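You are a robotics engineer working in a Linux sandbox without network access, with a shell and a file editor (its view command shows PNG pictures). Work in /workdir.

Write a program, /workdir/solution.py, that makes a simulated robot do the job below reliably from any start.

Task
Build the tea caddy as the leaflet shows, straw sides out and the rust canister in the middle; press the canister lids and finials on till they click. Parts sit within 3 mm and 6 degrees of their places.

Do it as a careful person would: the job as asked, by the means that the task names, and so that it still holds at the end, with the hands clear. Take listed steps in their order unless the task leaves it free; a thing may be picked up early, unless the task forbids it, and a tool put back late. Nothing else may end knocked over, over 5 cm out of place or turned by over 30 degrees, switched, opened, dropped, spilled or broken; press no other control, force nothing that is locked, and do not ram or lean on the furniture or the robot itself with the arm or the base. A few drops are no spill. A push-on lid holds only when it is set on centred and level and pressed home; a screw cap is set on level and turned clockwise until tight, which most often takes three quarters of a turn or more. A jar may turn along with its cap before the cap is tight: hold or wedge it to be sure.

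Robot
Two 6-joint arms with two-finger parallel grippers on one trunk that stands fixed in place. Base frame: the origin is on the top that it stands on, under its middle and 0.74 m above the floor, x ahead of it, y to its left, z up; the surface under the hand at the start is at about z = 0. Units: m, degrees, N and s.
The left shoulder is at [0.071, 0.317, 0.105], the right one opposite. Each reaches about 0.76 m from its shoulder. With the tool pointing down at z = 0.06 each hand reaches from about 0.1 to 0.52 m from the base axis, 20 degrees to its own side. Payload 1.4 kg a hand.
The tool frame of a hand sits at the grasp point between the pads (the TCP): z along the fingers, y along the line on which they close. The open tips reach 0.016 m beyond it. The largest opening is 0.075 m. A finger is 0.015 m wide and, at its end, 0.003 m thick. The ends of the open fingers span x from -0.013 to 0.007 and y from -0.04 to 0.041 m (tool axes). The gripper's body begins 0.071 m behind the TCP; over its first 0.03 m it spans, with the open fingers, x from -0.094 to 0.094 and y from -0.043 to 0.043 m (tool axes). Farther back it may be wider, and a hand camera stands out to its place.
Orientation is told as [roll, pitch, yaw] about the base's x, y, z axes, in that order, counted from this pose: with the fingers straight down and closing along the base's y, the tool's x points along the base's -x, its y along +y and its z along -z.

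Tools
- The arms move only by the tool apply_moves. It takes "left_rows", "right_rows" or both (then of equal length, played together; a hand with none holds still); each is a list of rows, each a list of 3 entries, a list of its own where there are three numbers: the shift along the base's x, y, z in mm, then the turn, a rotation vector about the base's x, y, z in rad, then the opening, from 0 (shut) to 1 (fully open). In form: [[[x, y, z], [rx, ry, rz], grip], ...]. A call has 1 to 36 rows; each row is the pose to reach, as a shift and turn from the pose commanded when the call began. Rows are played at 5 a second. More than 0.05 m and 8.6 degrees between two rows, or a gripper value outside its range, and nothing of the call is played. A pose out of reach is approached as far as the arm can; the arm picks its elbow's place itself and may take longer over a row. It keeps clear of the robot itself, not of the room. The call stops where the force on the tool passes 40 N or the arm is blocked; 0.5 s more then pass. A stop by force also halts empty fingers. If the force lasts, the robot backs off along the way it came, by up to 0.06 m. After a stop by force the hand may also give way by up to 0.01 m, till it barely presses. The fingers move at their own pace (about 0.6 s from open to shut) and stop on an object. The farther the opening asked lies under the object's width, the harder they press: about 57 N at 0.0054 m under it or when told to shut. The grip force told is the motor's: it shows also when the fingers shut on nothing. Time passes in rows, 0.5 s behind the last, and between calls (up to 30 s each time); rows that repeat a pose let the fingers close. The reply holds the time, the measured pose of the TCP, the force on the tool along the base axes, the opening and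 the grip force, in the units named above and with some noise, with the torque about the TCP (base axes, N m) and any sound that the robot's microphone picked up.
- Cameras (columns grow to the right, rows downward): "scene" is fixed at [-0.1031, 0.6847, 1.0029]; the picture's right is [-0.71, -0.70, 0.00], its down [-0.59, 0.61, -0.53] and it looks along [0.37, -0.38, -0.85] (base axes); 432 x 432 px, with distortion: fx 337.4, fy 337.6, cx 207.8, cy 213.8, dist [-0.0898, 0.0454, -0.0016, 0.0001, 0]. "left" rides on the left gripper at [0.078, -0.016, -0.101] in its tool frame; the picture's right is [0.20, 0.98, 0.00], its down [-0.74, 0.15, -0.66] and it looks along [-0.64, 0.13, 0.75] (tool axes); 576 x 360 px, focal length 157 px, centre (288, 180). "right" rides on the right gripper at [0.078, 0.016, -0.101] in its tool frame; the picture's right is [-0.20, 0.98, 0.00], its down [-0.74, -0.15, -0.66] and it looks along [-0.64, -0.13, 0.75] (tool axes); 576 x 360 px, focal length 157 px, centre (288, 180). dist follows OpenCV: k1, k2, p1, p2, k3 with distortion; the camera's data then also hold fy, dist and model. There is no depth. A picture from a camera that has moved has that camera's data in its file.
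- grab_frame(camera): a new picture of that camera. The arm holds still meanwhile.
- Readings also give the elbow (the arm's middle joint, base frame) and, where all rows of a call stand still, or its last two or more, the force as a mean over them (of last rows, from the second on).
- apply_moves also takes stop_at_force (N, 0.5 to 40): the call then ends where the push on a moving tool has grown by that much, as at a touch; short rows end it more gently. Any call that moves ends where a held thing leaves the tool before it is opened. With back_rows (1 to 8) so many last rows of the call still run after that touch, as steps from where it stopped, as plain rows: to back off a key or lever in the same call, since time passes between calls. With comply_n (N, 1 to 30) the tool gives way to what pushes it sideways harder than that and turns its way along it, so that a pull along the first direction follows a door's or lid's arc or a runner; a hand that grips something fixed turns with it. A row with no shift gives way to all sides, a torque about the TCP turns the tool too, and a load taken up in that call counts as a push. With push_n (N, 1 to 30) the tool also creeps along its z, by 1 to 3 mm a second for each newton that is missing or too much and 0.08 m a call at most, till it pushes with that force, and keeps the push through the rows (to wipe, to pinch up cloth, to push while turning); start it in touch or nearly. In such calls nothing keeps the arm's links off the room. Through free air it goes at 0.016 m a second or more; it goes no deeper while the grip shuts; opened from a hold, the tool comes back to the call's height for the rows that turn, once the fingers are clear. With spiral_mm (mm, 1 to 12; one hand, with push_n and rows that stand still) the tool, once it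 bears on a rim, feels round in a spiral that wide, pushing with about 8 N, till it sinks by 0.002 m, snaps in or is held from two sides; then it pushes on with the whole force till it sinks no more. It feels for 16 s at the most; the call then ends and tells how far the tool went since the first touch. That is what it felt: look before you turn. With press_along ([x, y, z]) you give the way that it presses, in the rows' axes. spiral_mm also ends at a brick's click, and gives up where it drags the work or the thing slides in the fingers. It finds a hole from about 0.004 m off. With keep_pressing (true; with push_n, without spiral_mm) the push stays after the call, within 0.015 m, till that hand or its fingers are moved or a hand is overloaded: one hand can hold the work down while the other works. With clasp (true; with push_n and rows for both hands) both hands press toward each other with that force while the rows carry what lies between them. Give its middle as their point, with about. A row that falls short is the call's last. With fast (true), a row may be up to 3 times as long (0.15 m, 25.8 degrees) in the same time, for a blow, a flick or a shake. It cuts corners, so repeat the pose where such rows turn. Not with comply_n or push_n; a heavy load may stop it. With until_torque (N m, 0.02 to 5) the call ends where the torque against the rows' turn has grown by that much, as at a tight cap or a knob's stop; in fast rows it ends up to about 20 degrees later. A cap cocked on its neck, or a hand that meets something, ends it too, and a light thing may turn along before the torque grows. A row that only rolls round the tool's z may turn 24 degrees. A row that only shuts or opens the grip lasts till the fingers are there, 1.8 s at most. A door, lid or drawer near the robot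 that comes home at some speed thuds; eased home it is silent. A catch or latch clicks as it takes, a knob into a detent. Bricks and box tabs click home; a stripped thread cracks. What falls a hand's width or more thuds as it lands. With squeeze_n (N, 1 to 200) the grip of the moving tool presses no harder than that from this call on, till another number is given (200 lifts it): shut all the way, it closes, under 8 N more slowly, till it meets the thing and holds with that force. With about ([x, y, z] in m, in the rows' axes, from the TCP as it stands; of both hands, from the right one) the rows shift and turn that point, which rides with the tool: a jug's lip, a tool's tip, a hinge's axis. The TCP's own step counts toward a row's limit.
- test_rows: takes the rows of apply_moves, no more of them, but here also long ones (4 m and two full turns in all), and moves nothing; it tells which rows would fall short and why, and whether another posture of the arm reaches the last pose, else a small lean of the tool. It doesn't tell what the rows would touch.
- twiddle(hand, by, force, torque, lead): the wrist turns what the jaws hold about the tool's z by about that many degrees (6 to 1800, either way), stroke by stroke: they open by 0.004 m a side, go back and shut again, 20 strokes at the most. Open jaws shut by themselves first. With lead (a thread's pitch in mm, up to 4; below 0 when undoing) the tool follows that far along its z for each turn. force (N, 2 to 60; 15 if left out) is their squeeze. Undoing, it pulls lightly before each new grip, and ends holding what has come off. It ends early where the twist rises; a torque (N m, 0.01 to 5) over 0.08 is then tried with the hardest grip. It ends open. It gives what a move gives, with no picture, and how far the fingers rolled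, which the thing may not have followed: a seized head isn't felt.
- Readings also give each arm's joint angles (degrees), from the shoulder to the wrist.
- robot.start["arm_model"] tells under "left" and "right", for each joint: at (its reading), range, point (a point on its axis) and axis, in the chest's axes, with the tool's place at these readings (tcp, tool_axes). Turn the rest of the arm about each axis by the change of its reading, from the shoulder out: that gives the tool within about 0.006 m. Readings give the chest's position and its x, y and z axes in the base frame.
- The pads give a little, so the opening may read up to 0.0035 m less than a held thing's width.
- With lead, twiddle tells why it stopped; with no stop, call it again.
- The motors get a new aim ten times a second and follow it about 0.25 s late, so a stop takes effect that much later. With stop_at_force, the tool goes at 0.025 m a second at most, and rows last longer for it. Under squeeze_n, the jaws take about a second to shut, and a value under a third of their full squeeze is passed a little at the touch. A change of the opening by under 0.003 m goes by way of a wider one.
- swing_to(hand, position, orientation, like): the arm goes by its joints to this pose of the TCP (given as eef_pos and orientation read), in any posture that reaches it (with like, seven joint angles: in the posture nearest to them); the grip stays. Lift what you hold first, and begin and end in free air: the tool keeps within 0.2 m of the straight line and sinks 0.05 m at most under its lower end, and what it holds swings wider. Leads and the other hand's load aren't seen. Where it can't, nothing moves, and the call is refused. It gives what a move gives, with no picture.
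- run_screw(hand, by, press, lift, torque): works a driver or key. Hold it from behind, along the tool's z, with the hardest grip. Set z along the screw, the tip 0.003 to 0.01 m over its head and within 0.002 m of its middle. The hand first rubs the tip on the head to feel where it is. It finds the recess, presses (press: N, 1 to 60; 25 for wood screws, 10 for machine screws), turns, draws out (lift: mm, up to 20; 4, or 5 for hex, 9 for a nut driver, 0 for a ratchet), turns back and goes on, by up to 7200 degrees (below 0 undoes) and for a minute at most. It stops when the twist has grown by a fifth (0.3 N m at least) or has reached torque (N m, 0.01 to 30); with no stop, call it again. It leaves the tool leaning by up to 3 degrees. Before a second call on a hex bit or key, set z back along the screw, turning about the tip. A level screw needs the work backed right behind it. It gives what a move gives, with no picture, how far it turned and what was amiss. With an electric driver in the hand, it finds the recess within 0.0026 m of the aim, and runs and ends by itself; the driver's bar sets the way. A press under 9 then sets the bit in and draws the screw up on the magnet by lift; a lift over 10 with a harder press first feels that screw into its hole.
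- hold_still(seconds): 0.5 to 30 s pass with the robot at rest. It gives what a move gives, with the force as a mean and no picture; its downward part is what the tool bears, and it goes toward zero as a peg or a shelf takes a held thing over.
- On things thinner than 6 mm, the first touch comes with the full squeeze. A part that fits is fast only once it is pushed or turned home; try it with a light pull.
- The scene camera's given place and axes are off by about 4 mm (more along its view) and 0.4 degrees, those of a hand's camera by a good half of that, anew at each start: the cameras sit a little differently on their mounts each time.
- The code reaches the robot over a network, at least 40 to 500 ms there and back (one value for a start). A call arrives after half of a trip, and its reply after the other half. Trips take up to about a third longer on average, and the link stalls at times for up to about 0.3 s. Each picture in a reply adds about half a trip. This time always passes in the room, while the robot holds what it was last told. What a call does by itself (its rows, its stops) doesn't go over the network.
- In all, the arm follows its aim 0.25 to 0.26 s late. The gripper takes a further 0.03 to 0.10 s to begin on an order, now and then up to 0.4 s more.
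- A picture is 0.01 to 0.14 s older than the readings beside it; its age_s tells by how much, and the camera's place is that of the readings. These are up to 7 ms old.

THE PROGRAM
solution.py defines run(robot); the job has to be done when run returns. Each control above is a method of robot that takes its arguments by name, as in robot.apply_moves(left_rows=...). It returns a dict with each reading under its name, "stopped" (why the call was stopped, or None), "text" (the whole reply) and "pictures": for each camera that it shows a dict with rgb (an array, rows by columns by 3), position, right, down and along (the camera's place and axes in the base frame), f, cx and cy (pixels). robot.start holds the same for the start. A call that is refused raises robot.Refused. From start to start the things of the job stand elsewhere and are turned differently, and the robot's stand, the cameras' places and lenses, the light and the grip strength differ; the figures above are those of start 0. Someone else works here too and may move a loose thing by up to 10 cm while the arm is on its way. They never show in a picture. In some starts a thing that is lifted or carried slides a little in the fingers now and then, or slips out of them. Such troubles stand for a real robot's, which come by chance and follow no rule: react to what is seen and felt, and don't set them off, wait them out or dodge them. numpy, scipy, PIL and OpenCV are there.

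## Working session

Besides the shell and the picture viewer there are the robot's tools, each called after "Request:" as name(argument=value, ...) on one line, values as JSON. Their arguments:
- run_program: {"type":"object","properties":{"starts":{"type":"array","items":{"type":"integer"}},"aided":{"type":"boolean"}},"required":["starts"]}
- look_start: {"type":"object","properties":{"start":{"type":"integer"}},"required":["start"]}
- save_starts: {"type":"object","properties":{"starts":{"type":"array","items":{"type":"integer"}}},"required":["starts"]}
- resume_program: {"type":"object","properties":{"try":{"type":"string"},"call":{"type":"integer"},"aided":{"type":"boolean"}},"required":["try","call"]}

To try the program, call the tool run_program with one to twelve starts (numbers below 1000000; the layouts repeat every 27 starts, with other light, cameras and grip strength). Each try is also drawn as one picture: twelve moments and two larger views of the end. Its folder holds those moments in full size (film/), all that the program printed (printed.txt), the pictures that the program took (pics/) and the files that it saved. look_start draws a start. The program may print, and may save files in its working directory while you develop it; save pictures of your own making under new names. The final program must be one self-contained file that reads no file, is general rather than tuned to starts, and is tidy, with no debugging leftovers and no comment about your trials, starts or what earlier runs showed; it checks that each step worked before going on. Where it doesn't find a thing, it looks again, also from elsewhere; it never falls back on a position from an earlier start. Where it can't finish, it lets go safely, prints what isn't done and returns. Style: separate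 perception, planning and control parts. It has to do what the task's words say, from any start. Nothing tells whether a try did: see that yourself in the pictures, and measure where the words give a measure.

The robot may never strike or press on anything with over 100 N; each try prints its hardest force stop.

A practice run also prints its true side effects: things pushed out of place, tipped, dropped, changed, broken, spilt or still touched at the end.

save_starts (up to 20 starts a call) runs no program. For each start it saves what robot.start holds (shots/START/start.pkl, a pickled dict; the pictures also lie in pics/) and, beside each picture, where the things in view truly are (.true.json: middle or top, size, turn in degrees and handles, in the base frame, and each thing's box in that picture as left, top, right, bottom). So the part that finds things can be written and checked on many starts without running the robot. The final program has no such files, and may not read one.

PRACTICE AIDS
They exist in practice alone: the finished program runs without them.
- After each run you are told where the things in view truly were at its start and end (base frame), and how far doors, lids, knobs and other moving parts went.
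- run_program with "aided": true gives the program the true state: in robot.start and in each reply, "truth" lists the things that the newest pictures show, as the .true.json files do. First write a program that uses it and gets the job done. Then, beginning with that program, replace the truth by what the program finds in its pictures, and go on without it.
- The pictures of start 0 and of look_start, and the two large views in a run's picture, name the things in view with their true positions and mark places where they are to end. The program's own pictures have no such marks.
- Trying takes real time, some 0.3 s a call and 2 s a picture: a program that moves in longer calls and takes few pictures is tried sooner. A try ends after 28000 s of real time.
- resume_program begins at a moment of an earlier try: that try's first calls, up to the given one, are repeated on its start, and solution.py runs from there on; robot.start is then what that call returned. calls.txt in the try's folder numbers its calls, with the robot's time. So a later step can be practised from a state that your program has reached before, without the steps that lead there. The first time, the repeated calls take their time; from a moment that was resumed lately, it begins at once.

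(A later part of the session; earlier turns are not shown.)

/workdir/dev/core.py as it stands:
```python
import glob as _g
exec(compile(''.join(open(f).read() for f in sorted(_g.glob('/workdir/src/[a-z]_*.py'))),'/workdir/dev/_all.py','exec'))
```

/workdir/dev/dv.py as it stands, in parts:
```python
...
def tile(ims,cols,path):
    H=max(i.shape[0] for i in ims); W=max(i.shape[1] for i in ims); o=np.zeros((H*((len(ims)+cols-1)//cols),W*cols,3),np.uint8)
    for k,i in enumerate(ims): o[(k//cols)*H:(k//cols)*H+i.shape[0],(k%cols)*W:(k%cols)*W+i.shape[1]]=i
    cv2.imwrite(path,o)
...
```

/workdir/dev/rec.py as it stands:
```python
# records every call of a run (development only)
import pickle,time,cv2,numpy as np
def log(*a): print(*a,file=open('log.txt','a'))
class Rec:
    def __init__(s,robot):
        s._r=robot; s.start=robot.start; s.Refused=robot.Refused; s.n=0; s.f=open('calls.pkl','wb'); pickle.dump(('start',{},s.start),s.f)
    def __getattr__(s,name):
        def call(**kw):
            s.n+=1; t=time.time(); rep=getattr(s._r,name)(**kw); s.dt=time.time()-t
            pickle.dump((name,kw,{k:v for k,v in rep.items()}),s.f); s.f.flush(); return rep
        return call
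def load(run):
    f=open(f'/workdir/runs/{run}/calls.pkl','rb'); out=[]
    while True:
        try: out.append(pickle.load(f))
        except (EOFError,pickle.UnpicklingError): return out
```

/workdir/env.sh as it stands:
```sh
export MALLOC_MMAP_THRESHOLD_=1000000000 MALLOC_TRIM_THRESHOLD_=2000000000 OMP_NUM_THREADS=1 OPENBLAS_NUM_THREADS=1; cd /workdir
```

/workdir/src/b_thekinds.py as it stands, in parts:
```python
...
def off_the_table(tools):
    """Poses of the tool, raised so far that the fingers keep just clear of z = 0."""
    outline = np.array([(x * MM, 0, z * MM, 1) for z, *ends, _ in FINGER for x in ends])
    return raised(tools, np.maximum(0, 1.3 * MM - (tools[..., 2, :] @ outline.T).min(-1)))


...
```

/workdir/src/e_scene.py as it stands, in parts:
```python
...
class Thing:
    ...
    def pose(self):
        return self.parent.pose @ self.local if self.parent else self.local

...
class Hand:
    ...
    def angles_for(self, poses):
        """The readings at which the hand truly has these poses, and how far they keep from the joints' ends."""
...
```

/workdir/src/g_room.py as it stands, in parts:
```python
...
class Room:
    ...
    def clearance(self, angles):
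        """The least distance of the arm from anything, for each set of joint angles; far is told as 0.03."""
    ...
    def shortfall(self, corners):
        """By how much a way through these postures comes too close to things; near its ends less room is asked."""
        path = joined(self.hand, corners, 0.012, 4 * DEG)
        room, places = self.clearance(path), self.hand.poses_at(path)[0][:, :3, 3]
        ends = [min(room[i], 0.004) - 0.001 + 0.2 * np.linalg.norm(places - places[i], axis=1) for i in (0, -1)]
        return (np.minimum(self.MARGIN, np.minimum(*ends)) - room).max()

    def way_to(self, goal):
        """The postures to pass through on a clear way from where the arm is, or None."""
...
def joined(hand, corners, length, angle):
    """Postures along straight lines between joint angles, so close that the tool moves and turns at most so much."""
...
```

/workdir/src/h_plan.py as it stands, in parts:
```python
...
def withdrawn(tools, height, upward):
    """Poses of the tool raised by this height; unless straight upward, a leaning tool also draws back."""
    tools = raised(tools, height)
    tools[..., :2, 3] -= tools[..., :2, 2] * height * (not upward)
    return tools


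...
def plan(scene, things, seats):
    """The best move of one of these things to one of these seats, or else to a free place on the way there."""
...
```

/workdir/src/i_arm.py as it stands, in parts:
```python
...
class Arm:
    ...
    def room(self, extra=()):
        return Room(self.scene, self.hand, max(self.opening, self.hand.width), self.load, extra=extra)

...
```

```bash
cd /workdir; . env.sh; cat > dev/lg.sh <<'E'
# lg.sh run pattern: filtered log
sed -e 's/ | \(left\|right\) joints allow[^/]*//' -e 's/\.0, /,/g' -e 's/array//g' /workdir/runs/$1/log.txt | grep -E "${2:-.}" | cut -c1-${3:-190}
E
bash dev/lg.sh 013_start1 | head -95
```

```text
26 found 22
== checkpoint 26 t=65 cpu=49 real=154
move ('left', 'teal canister', ([127,567,  0.0]), 'to', ([212,199, 18.0]), '', 'cost 0.0 lean 0')
29 above     err [0.0 0.0 0.0 0.0 0.0 0.0] F [-1 -1 -1] w 55.1 seen True 0.91/0.91/0/n113
31 shifted? teal canister False
31 shifted? teal canister False
31 TROUBLE the teal canister is not where it was
38 found again teal canister at [109.0 663.6  -0.0] from [126.6 567.0]
== checkpoint 38 t=120 cpu=54 real=201
move ('left', 'teal canister', ([109,664, -0.0]), 'to', ([212,199, 18.0]), '', 'cost 0.0 lean 0')
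40 above     err [0.0 0.0 0.0 0.0 0.0 0.0] F [ 0 -2 -1] w 55.1 seen True 0.94/0.85/2/n117
42 take      err [-1.8  1.1  0.1  0.1  0.1  0.1] F [0 0 0] w 55.1 seen True 0.81/0.73/0/n134
45 take0     err [ 0.3 -0.8  2.7  0.0 -0.1 -0.0] F [0 4 2] w 55.1 seen True 0.74/0.57/2/n166
48 gripped   err [ 0.8  0.8  1.1  0.2 -0.2 -0.1] F [0 0 0] w 40.0
51 lifted    err [0.0 0.0 0.0 0.0 0.0 0.0] F [ 0  0 -2] w 40.0 seen True 0.66/0.58/2/n165 in [ 0.2 -0.0 28.8] sd [0.6 0.5 0.7] pl None
53 above     err [0.0 0.0 0.0 0.0 0.0 0.0] F [ 1 -1  1] w 39.8 seen True 0.81/0.69/2/n154 in [ 0.7 -0.0 29.8] sd [0.4 0.2 0.6] pl True
56 entry     err [-0.6 -0.5  1.0  0.0 -0.1 -0.2] F [ 0 -1  0] w 39.8 seen True 0.76/0.47/0/n161 in [ 0.6 -0.1 29.9] sd [0.3 0.2 0.5] pl True
57 entry2    err [-0.3 -0.6  0.7  0.0 -0.1 -0.1] F [-1  1  0] w 39.8
58 down 2.9  err [ 0.2 -0.2 -2.9 -0.2  0.0 -0.1] F [-1 -1  6] w 39.8
59 down -2   err [ 0.0  0.0  0.2 -0.1 -0.0 -0.1] F [0 0 3] w 39.8
61 seated    err [ 0.4  0.6  0.4 -0.1 -0.0 -0.0] F [ 0  0 -2] w 39.8 seen True 0.80/0.62/0/n137 in [ 0.7 -0.1 30.0] sd [0.3 0.2 0.4] pl True
62 opened    err [0.0 0.0 0.0 0.0 0.0 0.0] F [ 0  0 -1] w 47.5
64 left      err [0.0 0.0 0.0 0.0 0.0 0.0] F [-1  0 -2] w 47.5 seen True 0.83/0.55/3/n130
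64 off seat [-0.5  0.3  0.3 -0.3  0.3 -0.0]
== checkpoint 64 t=153 cpu=60 real=250
move ('left', 'rust canister', ([221,402, -0.0]), 'to', ([255,218, 18.0]), '', 'cost 0.0 lean 0')
66 above     err [0.0 0.0 0.0 0.0 0.0 0.0] F [ 0 -1 -1] w 54.4 seen True 0.87/0.86/1/n118
68 take      err [ 0.4  0.9 -0.0  0.1 -0.0  0.1] F [-1 -1  0] w 54.4 seen True 0.83/0.73/1/n150 miss short panel
70 take0     err [ 0.5 -0.3  1.5 -0.2  0.3 -0.2] F [-2 -2  0] w 54.4 seen True 0.75/0.56/1/n166 miss rack,short panel
71 gripped   err [ 0.2 -0.6  1.3 -0.2  0.4 -0.1] F [1 1 1] w 39.4
74 lifted    err [0.0 0.0 0.0 0.0 0.0 0.0] F [-1 -1 -2] w 39.4 seen True 0.76/0.52/0/n156 in [-0.3 -0.1 29.3] sd [0.4 0.3 0.5] pl True miss rack,short panel
76 above     err [0.0 0.0 0.0 0.0 0.0 0.0] F [-2  0 -1] w 39.4 seen True 0.73/0.50/0/n149 in [-0.8 -0.1 29.3] sd [0.4 0.3 0.6] pl True miss teal canister
79 entry     err [-1.1  1.4  0.7  0.2  0.5  0.1] F [ 1 -1  1] w 39.4 seen True 0.72/0.32/0/n132 in [-0.7 -0.1 29.2] sd [0.3 0.2 0.5] pl True miss teal canister
80 entry2    err [ 0.6  0.2  0.6 -0.0 -0.0  0.1] F [2 0 0] w 39.4
81 down 2.9  err [-0.0  0.1 -2.6 -0.1 -0.2  0.2] F [1 0 4] w 39.4
82 down -2   err [-0.0  0.1  0.3 -0.0 -0.2  0.1] F [0 1 6] w 39.4
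84 seated    err [ 0.1  0.5  0.4  0.0 -0.1  0.2] F [ 0 -1  2] w 39.4 seen True 0.72/0.43/0/n119 in [-0.6 -0.1 29.2] sd [0.3 0.2 0.4] pl True miss teal canister
85 opened    err [0.0 0.0 0.0 0.0 0.0 0.0] F [0 1 0] w 47.4
87 left      err [0.0 0.0 0.0 0.0 0.0 0.0] F [-1  0 -2] w 47.4 seen True 0.80/0.47/0/n121 miss teal canister
87 off seat [-0.1  0.5  0.7  0.1 -0.1  0.2]
== checkpoint 87 t=184 cpu=68 real=294
move ('left', 'golden canister', ([211,635,  0.0]), 'to', ([298,237, 18.0]), '', 'cost 0.0 lean 0')
89 above     err [0.0 0.0 0.0 0.0 0.0 0.0] F [0 0 1] w 54.4 seen True 0.93/0.90/1/n83
91 take      err [ 1.2  1.2  0.5  0.2 -0.3 -0.1] F [0 0 1] w 54.4 seen True 0.95/0.95/0/n99
93 take0     err [ 0.8  0.6  3.1  0.1 -0.2 -0.1] F [0 0 1] w 54.4 seen True 0.85/0.78/0/n108
95 gripped   err [ 0.4  0.1 -0.1 -0.1 -0.0  0.0] F [1 0 2] w 39.3
98 lifted    err [0.0 0.0 0.0 0.0 0.0 0.0] F [ 0 -1  0] w 39.3 seen True 0.90/0.72/0/n98 in [ 0.0  0.0 27.9] sd [0.6 0.5 0.6] pl None
100 above     err [0.0 0.0 0.0 0.0 0.0 0.0] F [0 0 0] w 39.3 seen True 0.93/0.81/0/n94 in [-0.1  0.0 28.0] sd [0.4 0.2 0.5] pl True miss teal canister
103 entry     err [ 0.8  0.3  0.8  0.1 -0.2 -0.1] F [ 0  0 -1] w 39.3 seen True 0.82/0.49/0/n74 in [-0.0  0.1 28.1] sd [0.3 0.2 0.4] pl True miss rust canister,teal canister
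106 entry2    err [ 0.7 -0.3  0.2 -0.2 -0.2  0.1] F [ 3 -1  1] w 39.3
107 down 2.9  err [ 0.9 -0.1 -3.4  0.1 -0.2  0.0] F [0 1 4] w 39.3
108 down -2   err [ 0.6 -0.5 -0.2 -0.0 -0.1 -0.2] F [-1  1  1] w 39.3
110 seated    err [ 0.6  0.0  0.1  0.1 -0.1 -0.1] F [-2  1  0] w 39.3 seen True 0.81/0.37/0/n62 in [-0.0  0.1 28.1] sd [0.3 0.2 0.4] pl True miss rust canister,teal canister
111 opened    err [0.0 0.0 0.0 0.0 0.0 0.0] F [0 1 0] w 47.3
113 left      err [0.0 0.0 0.0 0.0 0.0 0.0] F [ 2 -1 -1] w 47.3 seen True 0.79/0.53/2/n68 miss rust canister,teal canister
113 off seat [ 0.8  0.0  0.4  0.3  1.0 -0.1]
== checkpoint 113 t=222 cpu=75 real=352
move ('right', 'canister lid', ([ 283,-221,   0.0]), 'to', ([212,200, 55.0]), '', 'cost 2.3 lean 25')
116 above     err [0.0 0.0 0.0 0.0 0.0 0.0] F [1 1 1] w 56.0 seen True 1.00/1.00/8/n38
118 take      err [-0.5 -0.9 -0.6  0.0  0.3 -0.0] F [1 0 1] w 56.0 seen True 1.00/0.95/6/n50
120 take0     err [-1.3 -0.5  0.8 -0.1  0.6 -0.0] F [0 1 1] w 56.0 seen True 1.00/0.86/3/n62
122 gripped   err [-0.3 -0.7  0.7 -0.0 -0.1  0.2] F [0 0 0] w 41.9
125 lifted    err [0.0 0.0 0.0 0.0 0.0 0.0] F [ 0  0 -2] w 41.9 seen True 0.93/0.76/1/n58 in [ 3.1  0.1 19.4] sd [0.6 0.3 0.4] pl None
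127 above     err [0.0 0.0 0.0 0.0 0.0 0.0] F [1 3 1] w 41.9 seen True 0.75/0.59/0/n52 in [ 3.1  0.1 19.1] sd [0.4 0.7 0.5] pl True
130 entry     err [-0.3  0.5  0.2 -0.2  0.1  0.1] F [3 4 1] w 41.9 seen True 0.91/0.74/0/n33 in [ 3.1  0.1 19.1] sd [0.3 0.6 0.5] pl True
130 entry2    err [-0.3  0.5  0.2 -0.2  0.1  0.1] F [3 4 1] w 41.9 seen True 0.91/0.74/0/n33 in [ 3.1  0.1 19.1] sd [0.3 0.6 0.5] pl True
131 down 5.2  err [ 0.3 -0.3 -5.2 -0.0 -0.0  0.1] F [1 3 2] w 41.9
132 down -2   err [ 0.5 -0.2 -0.3  0.2 -0.1  0.1] F [1 2 2] w 41.9
133 press 4   err [ 0.1 -1.0 -1.9  0.1 -0.1 -0.0] F [-2 -3  2] w 41.9/ heard: snap
135 seated    err [ 0.1 -0.7 -1.2  0.3 -0.2  0.0] F [-1  0  2] w 41.9 seen True 0.88/0.79/0/n50 in [ 3.1  0.1 19.0] sd [0.3 0.5 0.4] pl True
136 opened    err [0.0 0.0 0.0 0.0 0.0 0.0] F [ 0 -1  0] w 48.7
138 left      err [0.0 0.0 0.0 0.0 0.0 0.0] F [-2 -5 -3] w 48.7 seen True 0.89/0.76/0/n47
138 off seat [ 0.0 -0.7 -1.0  0.4  0.1  0.1]
== checkpoint 138 t=261 cpu=84 real=415
move ('right', 'canister lid', ([ 617,-176,  -1.0]), 'to', ([255,219, 57.0]), '', 'cost 3.4 lean 30')
140 above     err [0.0 0.0 0.0 0.0 0.0 0.0] F [-9 -2 -4] w 55.8 seen True 1.00/1.00/1/n44
142 take      err [ 0.8  0.0  1.2  0.1 -0.0  0.1] F [0 0 1] w 55.8 seen True 1.00/0.99/0/n50
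144 take0     err [-0.2 -1.0  4.3  0.1 -0.1  0.1] F [3 0 1] w 55.8 seen True 0.95/0.96/0/n60
148 gripped   err [ 0.4 -0.8 -0.2 -0.0 -0.3  0.1] F [1 1 1] w 41.9
151 lifted    err [0.0 0.0 0.0 0.0 0.0 0.0] F [ 3  1 -1] w 41.9 seen True 0.91/0.72/2/n58 in [ 3.9  0.1 18.5] sd [1.0 0.7 0.7] pl None
153 above     err [0.0 0.0 0.0 0.0 0.0 0.0] F [2 6 2] w 41.9 seen True 0.89/0.75/0/n56 in [ 3.7  0.2 18.4] sd [0.4 0.7 0.4] pl True
156 entry     err [-0.9  0.8  0.2  0.3 -0.1 -0.0] F [1 4 0] w 41.9 seen True 0.65/0.48/0/n31 in [ 3.8  0.2 18.3] sd [0.3 0.6 0.4] pl True
158 entry2    err [-0.0 -0.2  0.1 -0.1 -0.0 -0.0] F [ -4 -11  -4] w 41.9
159 down 5.2  err [ 0.5  1.3 -1.7  0.2 -0.2  0.0] F [1 1 1] w 41.9
160 nudge     err [-0.1  0.5 -2.3  0.1  0.1  0.2] F [1 2 5] w 41.9
161 down -2   err [ 0.7  1.6  3.3  0.7 -0.2  0.1] F [1 3 3] w 41.9
162 press 4   err [ 0.5  1.0  2.2  0.5 -0.0  0.0] F [-1 -1  4] w 41.9
163 press 8   err [-0.0  0.1  1.0  0.2  0.1 -0.0] F [ 0 -1  7] w 41.9
164 press 13  err [-0.8 -1.1 -0.9 -0.2  0.4  0.0] F [ 0 -4 10] w 41.9
165 press 19  err [-2.3 -2.5 -2.7 -0.4  0.9 -0.1] F [ 0 -1 18] w 41.9
166 press 26  err [-3.8 -4.4 -7.0 -0.8  1.9 -0.3] F [ 1  0 24] w 41.9
168 seated    err [ 1.3  0.7  2.2  1.0  1.4 -0.9] F [1 3 3] w 41.9 seen True 0.63/0.39/1/n27 in [ 3.7  0.1 18.5] sd [0.3 0.6 0.4] pl True
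168 TROUBLE the canister lid did not click
171 above     err [0.0 0.0 0.0 0.0 0.0 0.0] F [0 1 0] w 41.9 seen True 0.92/0.85/7/n50 in [ 3.3  0.2 18.8] sd [1.2 0.5 0.6] pl None
173 down 3    err [-0.5 -0.2  3.6 -0.1  0.4  0.0] F [0 0 1] w 41.9
```

```bash
cd /workdir; . env.sh; bash dev/lg.sh 013_start1 | tail -n +96 | grep -v "^  " | head -30;  for r in 0 3 4; do echo; bash dev/lg.sh 013_start$r "move|TROUBLE|off seat|found|shifted|slipped|stuck|snap|skip" 150; done
```

```text
174 down -2   err [ 1.2  0.8  0.1  0.1 -0.0 -0.0] F [ 0 -1  2] w 41.9
176 seated    err [ 0.5  1.3  0.5 -0.1  0.2  0.0] F [ 0 -2  1] w 41.9 seen True 0.97/0.78/1/n58 in [ 3.4  0.2 18.6] sd [1.1 0.4 0.4] pl None
177 opened    err [0.0 0.0 0.0 0.0 0.0 0.0] F [0 1 0] w 48.9
179 left      err [0.0 0.0 0.0 0.0 0.0 0.0] F [-2  0 -3] w 48.9 seen True 1.00/0.96/1/n56
179 off seat [ 0.4  1.1  0.2 -0.3 -0.1  0.0]
== checkpoint 179 t=329 cpu=92 real=522
move ('left', 'canister lid', ([ 320,-219,   0.0]), 'to', ([300,237, 55.0]), '', 'cost 3.3 lean 30')
183 above     err [0.0 0.0 0.0 0.0 0.0 0.0] F [ 2 -2  2] w 56.2 seen True 1.00/1.00/1/n42
183 TROUBLE no clear way for the left arm
== checkpoint 183 t=345 cpu=96 real=540
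move ('left', 'canister lid', ([ 321,-219,  -0.0]), 'to', ([299,237, 55.0]), '', 'cost 3.3 lean 30')
185 above     err [0.0 0.0 0.0 0.0 0.0 0.0] F [-4  8 -4] w 56.2 seen True 1.00/1.00/1/n42
185 TROUBLE no clear way for the left arm
== checkpoint 185 t=350 cpu=100 real=549
move ('left', 'canister lid', ([ 321,-219,  -1.0]), 'to', ([299,237, 55.0]), '', 'cost 3.3 lean 30')
187 above     err [0.0 0.0 0.0 0.0 0.0 0.0] F [ 2 -1  1] w 56.2 seen True 1.00/1.00/1/n42
187 TROUBLE no clear way for the left arm
Traceback (most recent call last):
core.Trouble: no clear way for the left arm

26 found 22
move ('left', 'teal canister', ([238,660,  0.0]), 'to', ([373,196, 18.0]), '', 'cost 0.0 lean 0')
53 off seat [-0.5 -0.2  0.2  0.6 -0.1  0.1]
move ('left', 'rust canister', ([463,565,  1.0]), 'to', ([330,215, 18.0]), '', 'cost 0.4 lean 10')
77 off seat [-0.3  0.3 -0.4 -0.2  0.4 -0.0]
move ('left', 'golden canister', ([456,643,  1.0]), 'to', ([287,234, 18.0]), '', 'cost 1.3 lean 15')
93 slipped? True
100 stuck     err [ 0.1  0.3  1.1 -0.0 -0.1  0.0] F [ 0 -1  3] w 39.1 seen False 0.37/-0.04/1/n76 in [-1.2  0.0 23.9] sd [0.4 0.3 0.7] pl True miss go
103 slipped? True
111 off seat [-0.5 -0.6  0.3  0.1  0.0 -0.1]
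move ('left', 'canister lid', ([ 324,-198,  -1.0]), 'to', ([330,215, 55.0]), '', 'cost 2.8 lean 25')
113 TROUBLE no clear way for the left arm
move ('left', 'canister lid', ([ 324,-198,  -1.0]), 'to', ([330,215, 55.0]), '', 'cost 2.8 lean 25')
115 TROUBLE no clear way for the left arm
move ('left', 'canister lid', ([ 324,-198,  -1.0]), 'to', ([330,215, 55.0]), '', 'cost 3.0 lean 25')
117 TROUBLE no clear way for the left arm
move ('left', 'canister lid', ([ 324,-198,  -1.0]), 'to', ([330,215, 55.0]), '', 'cost 3.0 lean 25')
119 TROUBLE no clear way for the left arm

26 found 23
move ('left', 'teal canister', ([365,679,  0.0]), 'to', ([343,182, 18.0]), '', 'cost 0.7 lean 5')
53 off seat [ 0.0  0.3 -0.3  0.4  0.1  0.2]
move ('left', 'rust canister', ([515,733,  1.0]), 'to', ([342,228, 18.0]), '', 'cost 6.7 lean 40')
77 off seat [ 0.4 -0.6 -0.4  1.2  0.9 -0.1]
move ('left', 'golden canister', ([ 67,618, -2.0]), 'to', ([342,275, 18.0]), '', 'cost 0.1 lean 0')
99 off seat [ 0.2  0.1 -0.5  0.2  0.6  0.0]
move ('right', 'canister lid', ([ 526,-304,   0.0]), 'to', ([343,182, 55.0]), '', 'cost 3.5 lean 30')
126 press 4   err [-0.0 -0.5 -2.5 -0.3  0.0  0.1] F [-2 -2  1] w 41.1/ heard: snap
131 off seat [ 0.1 -0.5 -1.3  0.3 -0.7 -0.0]
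move ('right', 'canister lid', ([ 457,-145,  -0.0]), 'to', ([100,-80,  0.0]), 'relay', 'cost 3.1 lean 0')
153 off seat [-0.5 -1.2 -0.1 -0.3  0.3  0.0]
move ('left', 'canister lid', ([100,-81, -0.0]), 'to', ([344,276, 55.0]), '', 'cost 0.1 lean 0')
170 TROUBLE the canister lid is not where it was
171 TROUBLE no clear way for the left arm
171 TROUBLE no clear way for the left arm
171 TROUBLE no clear way for the left arm

26 found 23
move ('left', 'teal canister', ([341,715,  1.0]), 'to', ([348,199, 18.0]), '', 'cost 0.9 lean 15')
51 off seat [ 0.1  0.1 -1.5 -0.4 -0.1 -0.1]
move ('left', 'rust canister', ([512,544,  1.0]), 'to', ([352,246, 18.0]), '', 'cost 1.7 lean 20')
76 off seat [-0.0  0.5 -0.3 -0.0 -0.3  0.1]
move ('left', 'golden canister', ([168,375, -1.0]), 'to', ([355,292, 18.0]), '', 'cost 0.1 lean 0')
101 off seat [0.5 0.4 0.1 0.0 0.1 0.1]
move ('left', 'canister lid', ([491, 95, -0.0]), 'to', ([347,199, 54.0]), '', 'cost 0.4 lean 10')
122 press 4   err [ 0.4 -0.0 -0.6 -0.2 -0.3  0.0] F [-1  0  3] w 41.7/ heard: snap
127 off seat [ 0.5  0.2 -0.2 -0.2 -0.3 -0.1]
move ('left', 'canister lid', ([ 327,-215,  -1.0]), 'to', ([356,293, 55.0]), '', 'cost 3.5 lean 30')
129 TROUBLE no clear way for the left arm
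move ('left', 'canister lid', ([ 327,-216,  -1.0]), 'to', ([356,293, 55.0]), '', 'cost 3.5 lean 30')
131 TROUBLE no clear way for the left arm
move ('left', 'canister lid', ([ 327,-216,  -1.0]), 'to', ([356,293, 55.0]), '', 'cost 3.5 lean 30')
133 TROUBLE no clear way for the left arm
move ('left', 'canister lid', ([ 327,-216,  -1.0]), 'to', ([356,293, 55.0]), '', 'cost 3.5 lean 30')
135 TROUBLE no clear way for the left arm
```

```bash
cd /workdir; . env.sh; cat > dev/d1.py <<'E'
from dv import *
import tr
job=pickle.load(open('/workdir/runs/013_start0/cp113.pkl','rb')); sc=job.scene; arm=job.arms['left']; h=arm.hand
print([t.kind.name for t in sc.things])
seats=job.steps[3][1]; m=plan(sc,[t for t in sc.things if t.kind is CAPS],seats)
goal=h.angles_for(withdrawn(off_the_table(m.thing.pose@m.grip),.035,False))[0][0]
others=[(sc.hands['right'].pose,OTHER_HAND)]; room=arm.room(others)
print(h.angles/DEG,goal/DEG,sc.hands['right'].pose[:3,3]*1000)
print(room.clearance(joined(h,[h.angles,goal],.012,4*DEG))*1000)
P=room.placed
for p in P:
    room.placed=[p]; c=room.clearance(np.array([h.angles,goal]))
    if c.min()<.02: print(p[0][:3,3]*1000,p[1].radius,c*1000)
room.placed=P; print(room.shortfall([h.angles,goal]),room.way_to(goal))
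E
cd dev; python d1.py; cd ..; bash dev/lg.sh 013_start0 | sed -n '/^111 off/,/^115/p'; bash dev/lg.sh 013_start3 | sed -n '/^153 off/,/^171/p'
```

```text
['plinth', 'leaflet', 'rack', 'collar', 'sunburst lid', 'golden canister', 'finial', 'finial', 'finial', 'post', 'teal canister', 'rust canister', 'post', 'canister lid', 'post', 'post', 'canister lid', 'canister lid', 'short panel', 'short panel', 'long panel', 'long panel']
[58.8 41.4 43.5 61.0 90.0  2.3] [62.6 55.0 39.7 57.7 89.6  2.3] [ 199.6 -135.4  250.1]
[-30.8 -39.5 -42.2 -38.8 -35.6 -30.9 -33.3 -42.1 -50.9 -52.1 -49.4]
[ 199.6 -135.4  250.1] 0.23069590691096392 [-30.8 -49.4]
0.009103952380076906 None
111 off seat [-0.5 -0.6  0.3  0.1  0.0 -0.1]
== checkpoint 111 t=234 cpu=85 real=372
move ('left', 'canister lid', ([ 324,-198,  -1.0]), 'to', ([330,215, 55.0]), '', 'cost 2.8 lean 25')
113 above     err [0.0 0.0 0.0 0.0 0.0 0.0] F [-4  9 -4] w 56.0 seen True 1.00/1.00/0/n37
113 TROUBLE no clear way for the left arm
== checkpoint 113 t=245 cpu=92 real=389
move ('left', 'canister lid', ([ 324,-198,  -1.0]), 'to', ([330,215, 55.0]), '', 'cost 2.8 lean 25')
115 above     err [0.0 0.0 0.0 0.0 0.0 0.0] F [ 4 -8  3] w 56.0 seen True 1.00/1.00/6/n33
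153 off seat [-0.5 -1.2 -0.1 -0.3  0.3  0.0]
== checkpoint 153 t=310 cpu=98 real=492
move ('left', 'canister lid', ([100,-81, -0.0]), 'to', ([344,276, 55.0]), '', 'cost 0.1 lean 0')
156 above     err [0.0 0.0 0.0 0.0 0.0 0.0] F [ 0  2 -1] w 55.8 seen True 0.94/0.97/1/n34
158 take      err [ -3.8  32.8  93.0 -11.9  -1.9   0.3] F [ 0  4 -3] w 55.8 seen True 0.94/0.97/0/n36
164 take0     err [ -5.1  24.5 115.3 -15.2  -1.6  -0.3] F [1 0 0] w 55.8 seen True 0.90/0.98/0/n39
169 gripped   err [ -3.3  22.4 117.3 -16.4  -1.8  -0.3] F [ 0 -2  0] w 0.0
170 TROUBLE the canister lid is not where it was
171 TROUBLE no clear way for the left arm
```

```bash
cd /workdir; . env.sh; cat > dev/tx.py <<'E'
import sys; from rec import load
C=load(sys.argv[1])
for n in map(int,sys.argv[2:]): print(n,C[n][0],C[n][2]['stopped'],[l for l in C[n][2]['text'].split('\n') if not l.startswith(('left_','right_','chest'))])
E
cd dev; python tx.py 013_start3 155 157 159 160 163; cd ..; ls runs/013_start3/ runs/013_start3/film; bash dev/lg.sh 013_start0 | sed -n '/^77 off/,/^111 off/p'
```

```text
155 apply_moves None ['time: 324.8', 'left hand out of reach, approached as far as the arm can: row 35 (row 35: the arm would meet the other arm; short by 0.026 m and 3.0 degrees)', "left joints allow a turn about the tool's z of: [110.0, 0.0]"]
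157 apply_moves None ['time: 330.8', 'left hand out of reach, approached as far as the arm can: row 20 (row 20: the arm would meet the other arm; short by 0.02 m and 2.0 degrees)', "left joints allow a turn about the tool's z of: [110.0, 0.0]"]
159 apply_moves None ['time: 337.2', 'left hand out of reach, approached as far as the arm can: row 26 (row 26: the arm would meet the other arm; short by 0.003 m and 0.0 degrees)', "left joints allow a turn about the tool's z of: [110.0, 0.0]"]
160 apply_moves None ['time: 343.5', "left joints allow a turn about the tool's z of: [110.0, 0.0]"]
163 apply_moves None ['time: 358.9', 'left hand out of reach, approached as far as the arm can: row 16 (row 16: the arm would meet the other arm; short by 0.008 m and 1.0 degrees)', "left joints allow a turn about the tool's z of: [110.0, 0.0]"]
runs/013_start3/:
calls.pkl
calls.txt
cp131.pkl
cp153.pkl
cp26.pkl
cp53.pkl
cp77.pkl
cp99.pkl
film
film.png
log.txt
ov
pics
printed.txt
solution.py
views.pkl

runs/013_start3/film:
00_0s.png
01_28s.png
02_54s.png
03_102s.png
04_126s.png
05_150s.png
06_172s.png
07_206s.png
08_243s.png
09_287s.png
10_344s.png
11_394s.png
77 off seat [-0.3  0.3 -0.4 -0.2  0.4 -0.0]
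== checkpoint 77 t=182 cpu=75 real=292
move ('left', 'golden canister', ([456,643,  1.0]), 'to', ([287,234, 18.0]), '', 'cost 1.3 lean 15')
79 above     err [0.0 0.0 0.0 0.0 0.0 0.0] F [-10  -5  -3] w 54.9 seen True 0.68/0.60/2/n75 miss post
81 take      err [-0.3 -0.6 -1.6 -0.2  0.1 -0.2] F [-3 -2  0] w 54.9 seen True 0.72/0.58/2/n76 miss post
83 take0     err [ 1.6  1.2  6.8  0.1 -0.3 -0.0] F [7 3 2] w 54.9 seen True 0.67/0.55/1/n90 miss post
85 gripped   err [ 0.0 -0.3 -2.8 -0.1  0.2 -0.0] F [2 1 0] w 39.1
88 lifted    err [0.0 0.0 0.0 0.0 0.0 0.0] F [-6 -3 -2] w 39.1 seen True 0.67/0.48/0/n91 in [-5.3 -0.0 24.4] sd [0.5 0.5 0.6] pl True miss post
90 above     err [0.0 0.0 0.0 0.0 0.0 0.0] F [-2  2 -1] w 39.1 seen True 0.83/0.38/0/n66 in [-5.6 -0.0 24.2] sd [0.4 0.3 0.6] pl True miss rust canister
93 slipped? True
93 entry     err [-3.5  1.9  1.4  2.4  5.5 -0.4] F [ 2 -1  0] w 39.1 seen True 0.74/0.38/3/n76 in [-1.2  0.0 23.9] sd [0.4 0.3 0.8] pl True miss rust canister
97 entry2    err [-0.5  0.3 -0.7  0.1  0.2 -0.0] F [ 0  0 -1] w 39.1
98 down 2.9  err [ 0.7 -0.3  0.4 -0.1 -0.2 -0.1] F [ 2 -1  6] w 39.1
99 nudge     err [ 0.7 -0.2  0.6 -0.1 -0.2 -0.0] F [ 0 -1  3] w 39.1
100 stuck     err [ 0.1  0.3  1.1 -0.0 -0.1  0.0] F [ 0 -1  3] w 39.1 seen False 0.37/-0.04/1/n76 in [-1.2  0.0 23.9] sd [0.4 0.3 0.7] pl True miss golden canister,teal canister,rust caniste
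103 slipped? True
103 entry     err [ 3.9 -1.4 -0.1 -2.3 -4.7 -0.5] F [-1  1 -1] w 39.1 seen True 0.72/0.42/2/n83 in [-5.6  0.1 23.9] sd [0.5 0.3 0.9] pl True miss teal canister,rust canister
104 entry2    err [-0.3  0.5  0.4 -0.1  0.0 -0.1] F [ 1  0 -1] w 39.1
105 down 2.9  err [-0.2 -0.3 -2.8 -0.1 -0.1 -0.0] F [1 0 2] w 39.1
106 down -2   err [-0.3 -0.2 -0.0 -0.1 -0.1 -0.0] F [0 0 2] w 39.1
108 seated    err [ 0.0 -0.5  0.4 -0.1 -0.1 -0.1] F [0 0 0] w 39.1 seen False 0.49/0.26/0/n71 in [-5.6  0.1 23.9] sd [0.4 0.3 0.9] pl True miss golden canister,rust canister
109 opened    err [0.0 0.0 0.0 0.0 0.0 0.0] F [0 0 1] w 47.7
111 left      err [0.0 0.0 0.0 0.0 0.0 0.0] F [0 0 0] w 47.7 seen True 0.86/0.47/1/n73 miss teal canister
111 off seat [-0.5 -0.6  0.3  0.1  0.0 -0.1]
```

View /workdir/runs/013_start3/film.png

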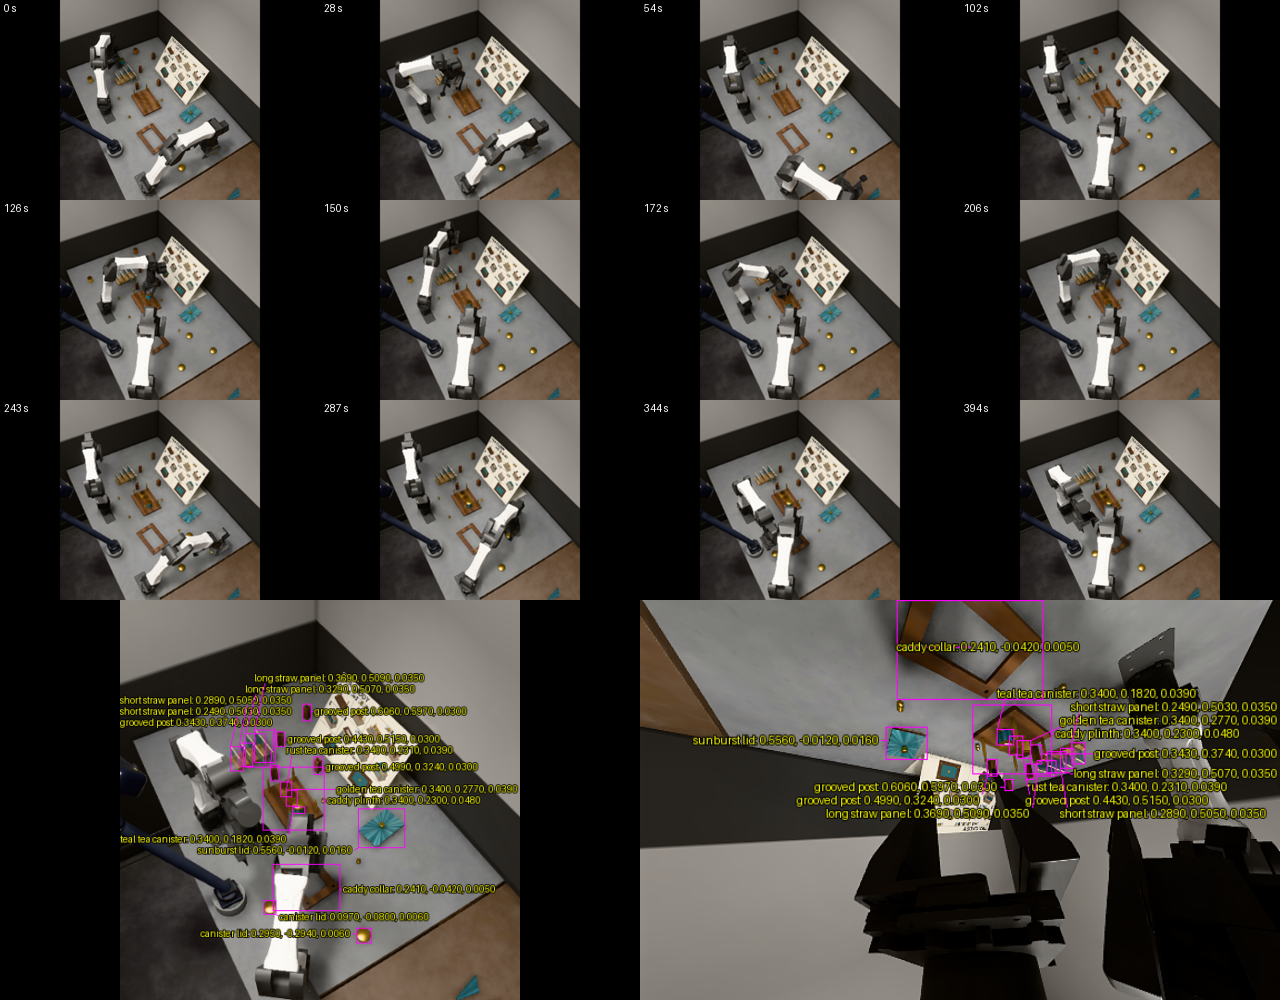

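```bash
cd /workdir; . env.sh; cat > dev/ov.py <<'E'
# ov.py run n n n ... : tile overlays
from dv import *
import glob
run=sys.argv[1]; ims=[]
for a in sys.argv[2:]:
    if 'start' in a: run=a; continue
    ims.append(cv2.imread(f'/workdir/runs/{run}/ov/{int(a):04d}.jpg'))
tile([cv2.resize(i,(520,520),interpolation=cv2.INTER_AREA) for i in ims if i is not None],3,'/workdir/v/a.png')
E
python dev/ov.py 013_start0 90 93 100 013_start1 113 156 168
```

```text
(no output)
```

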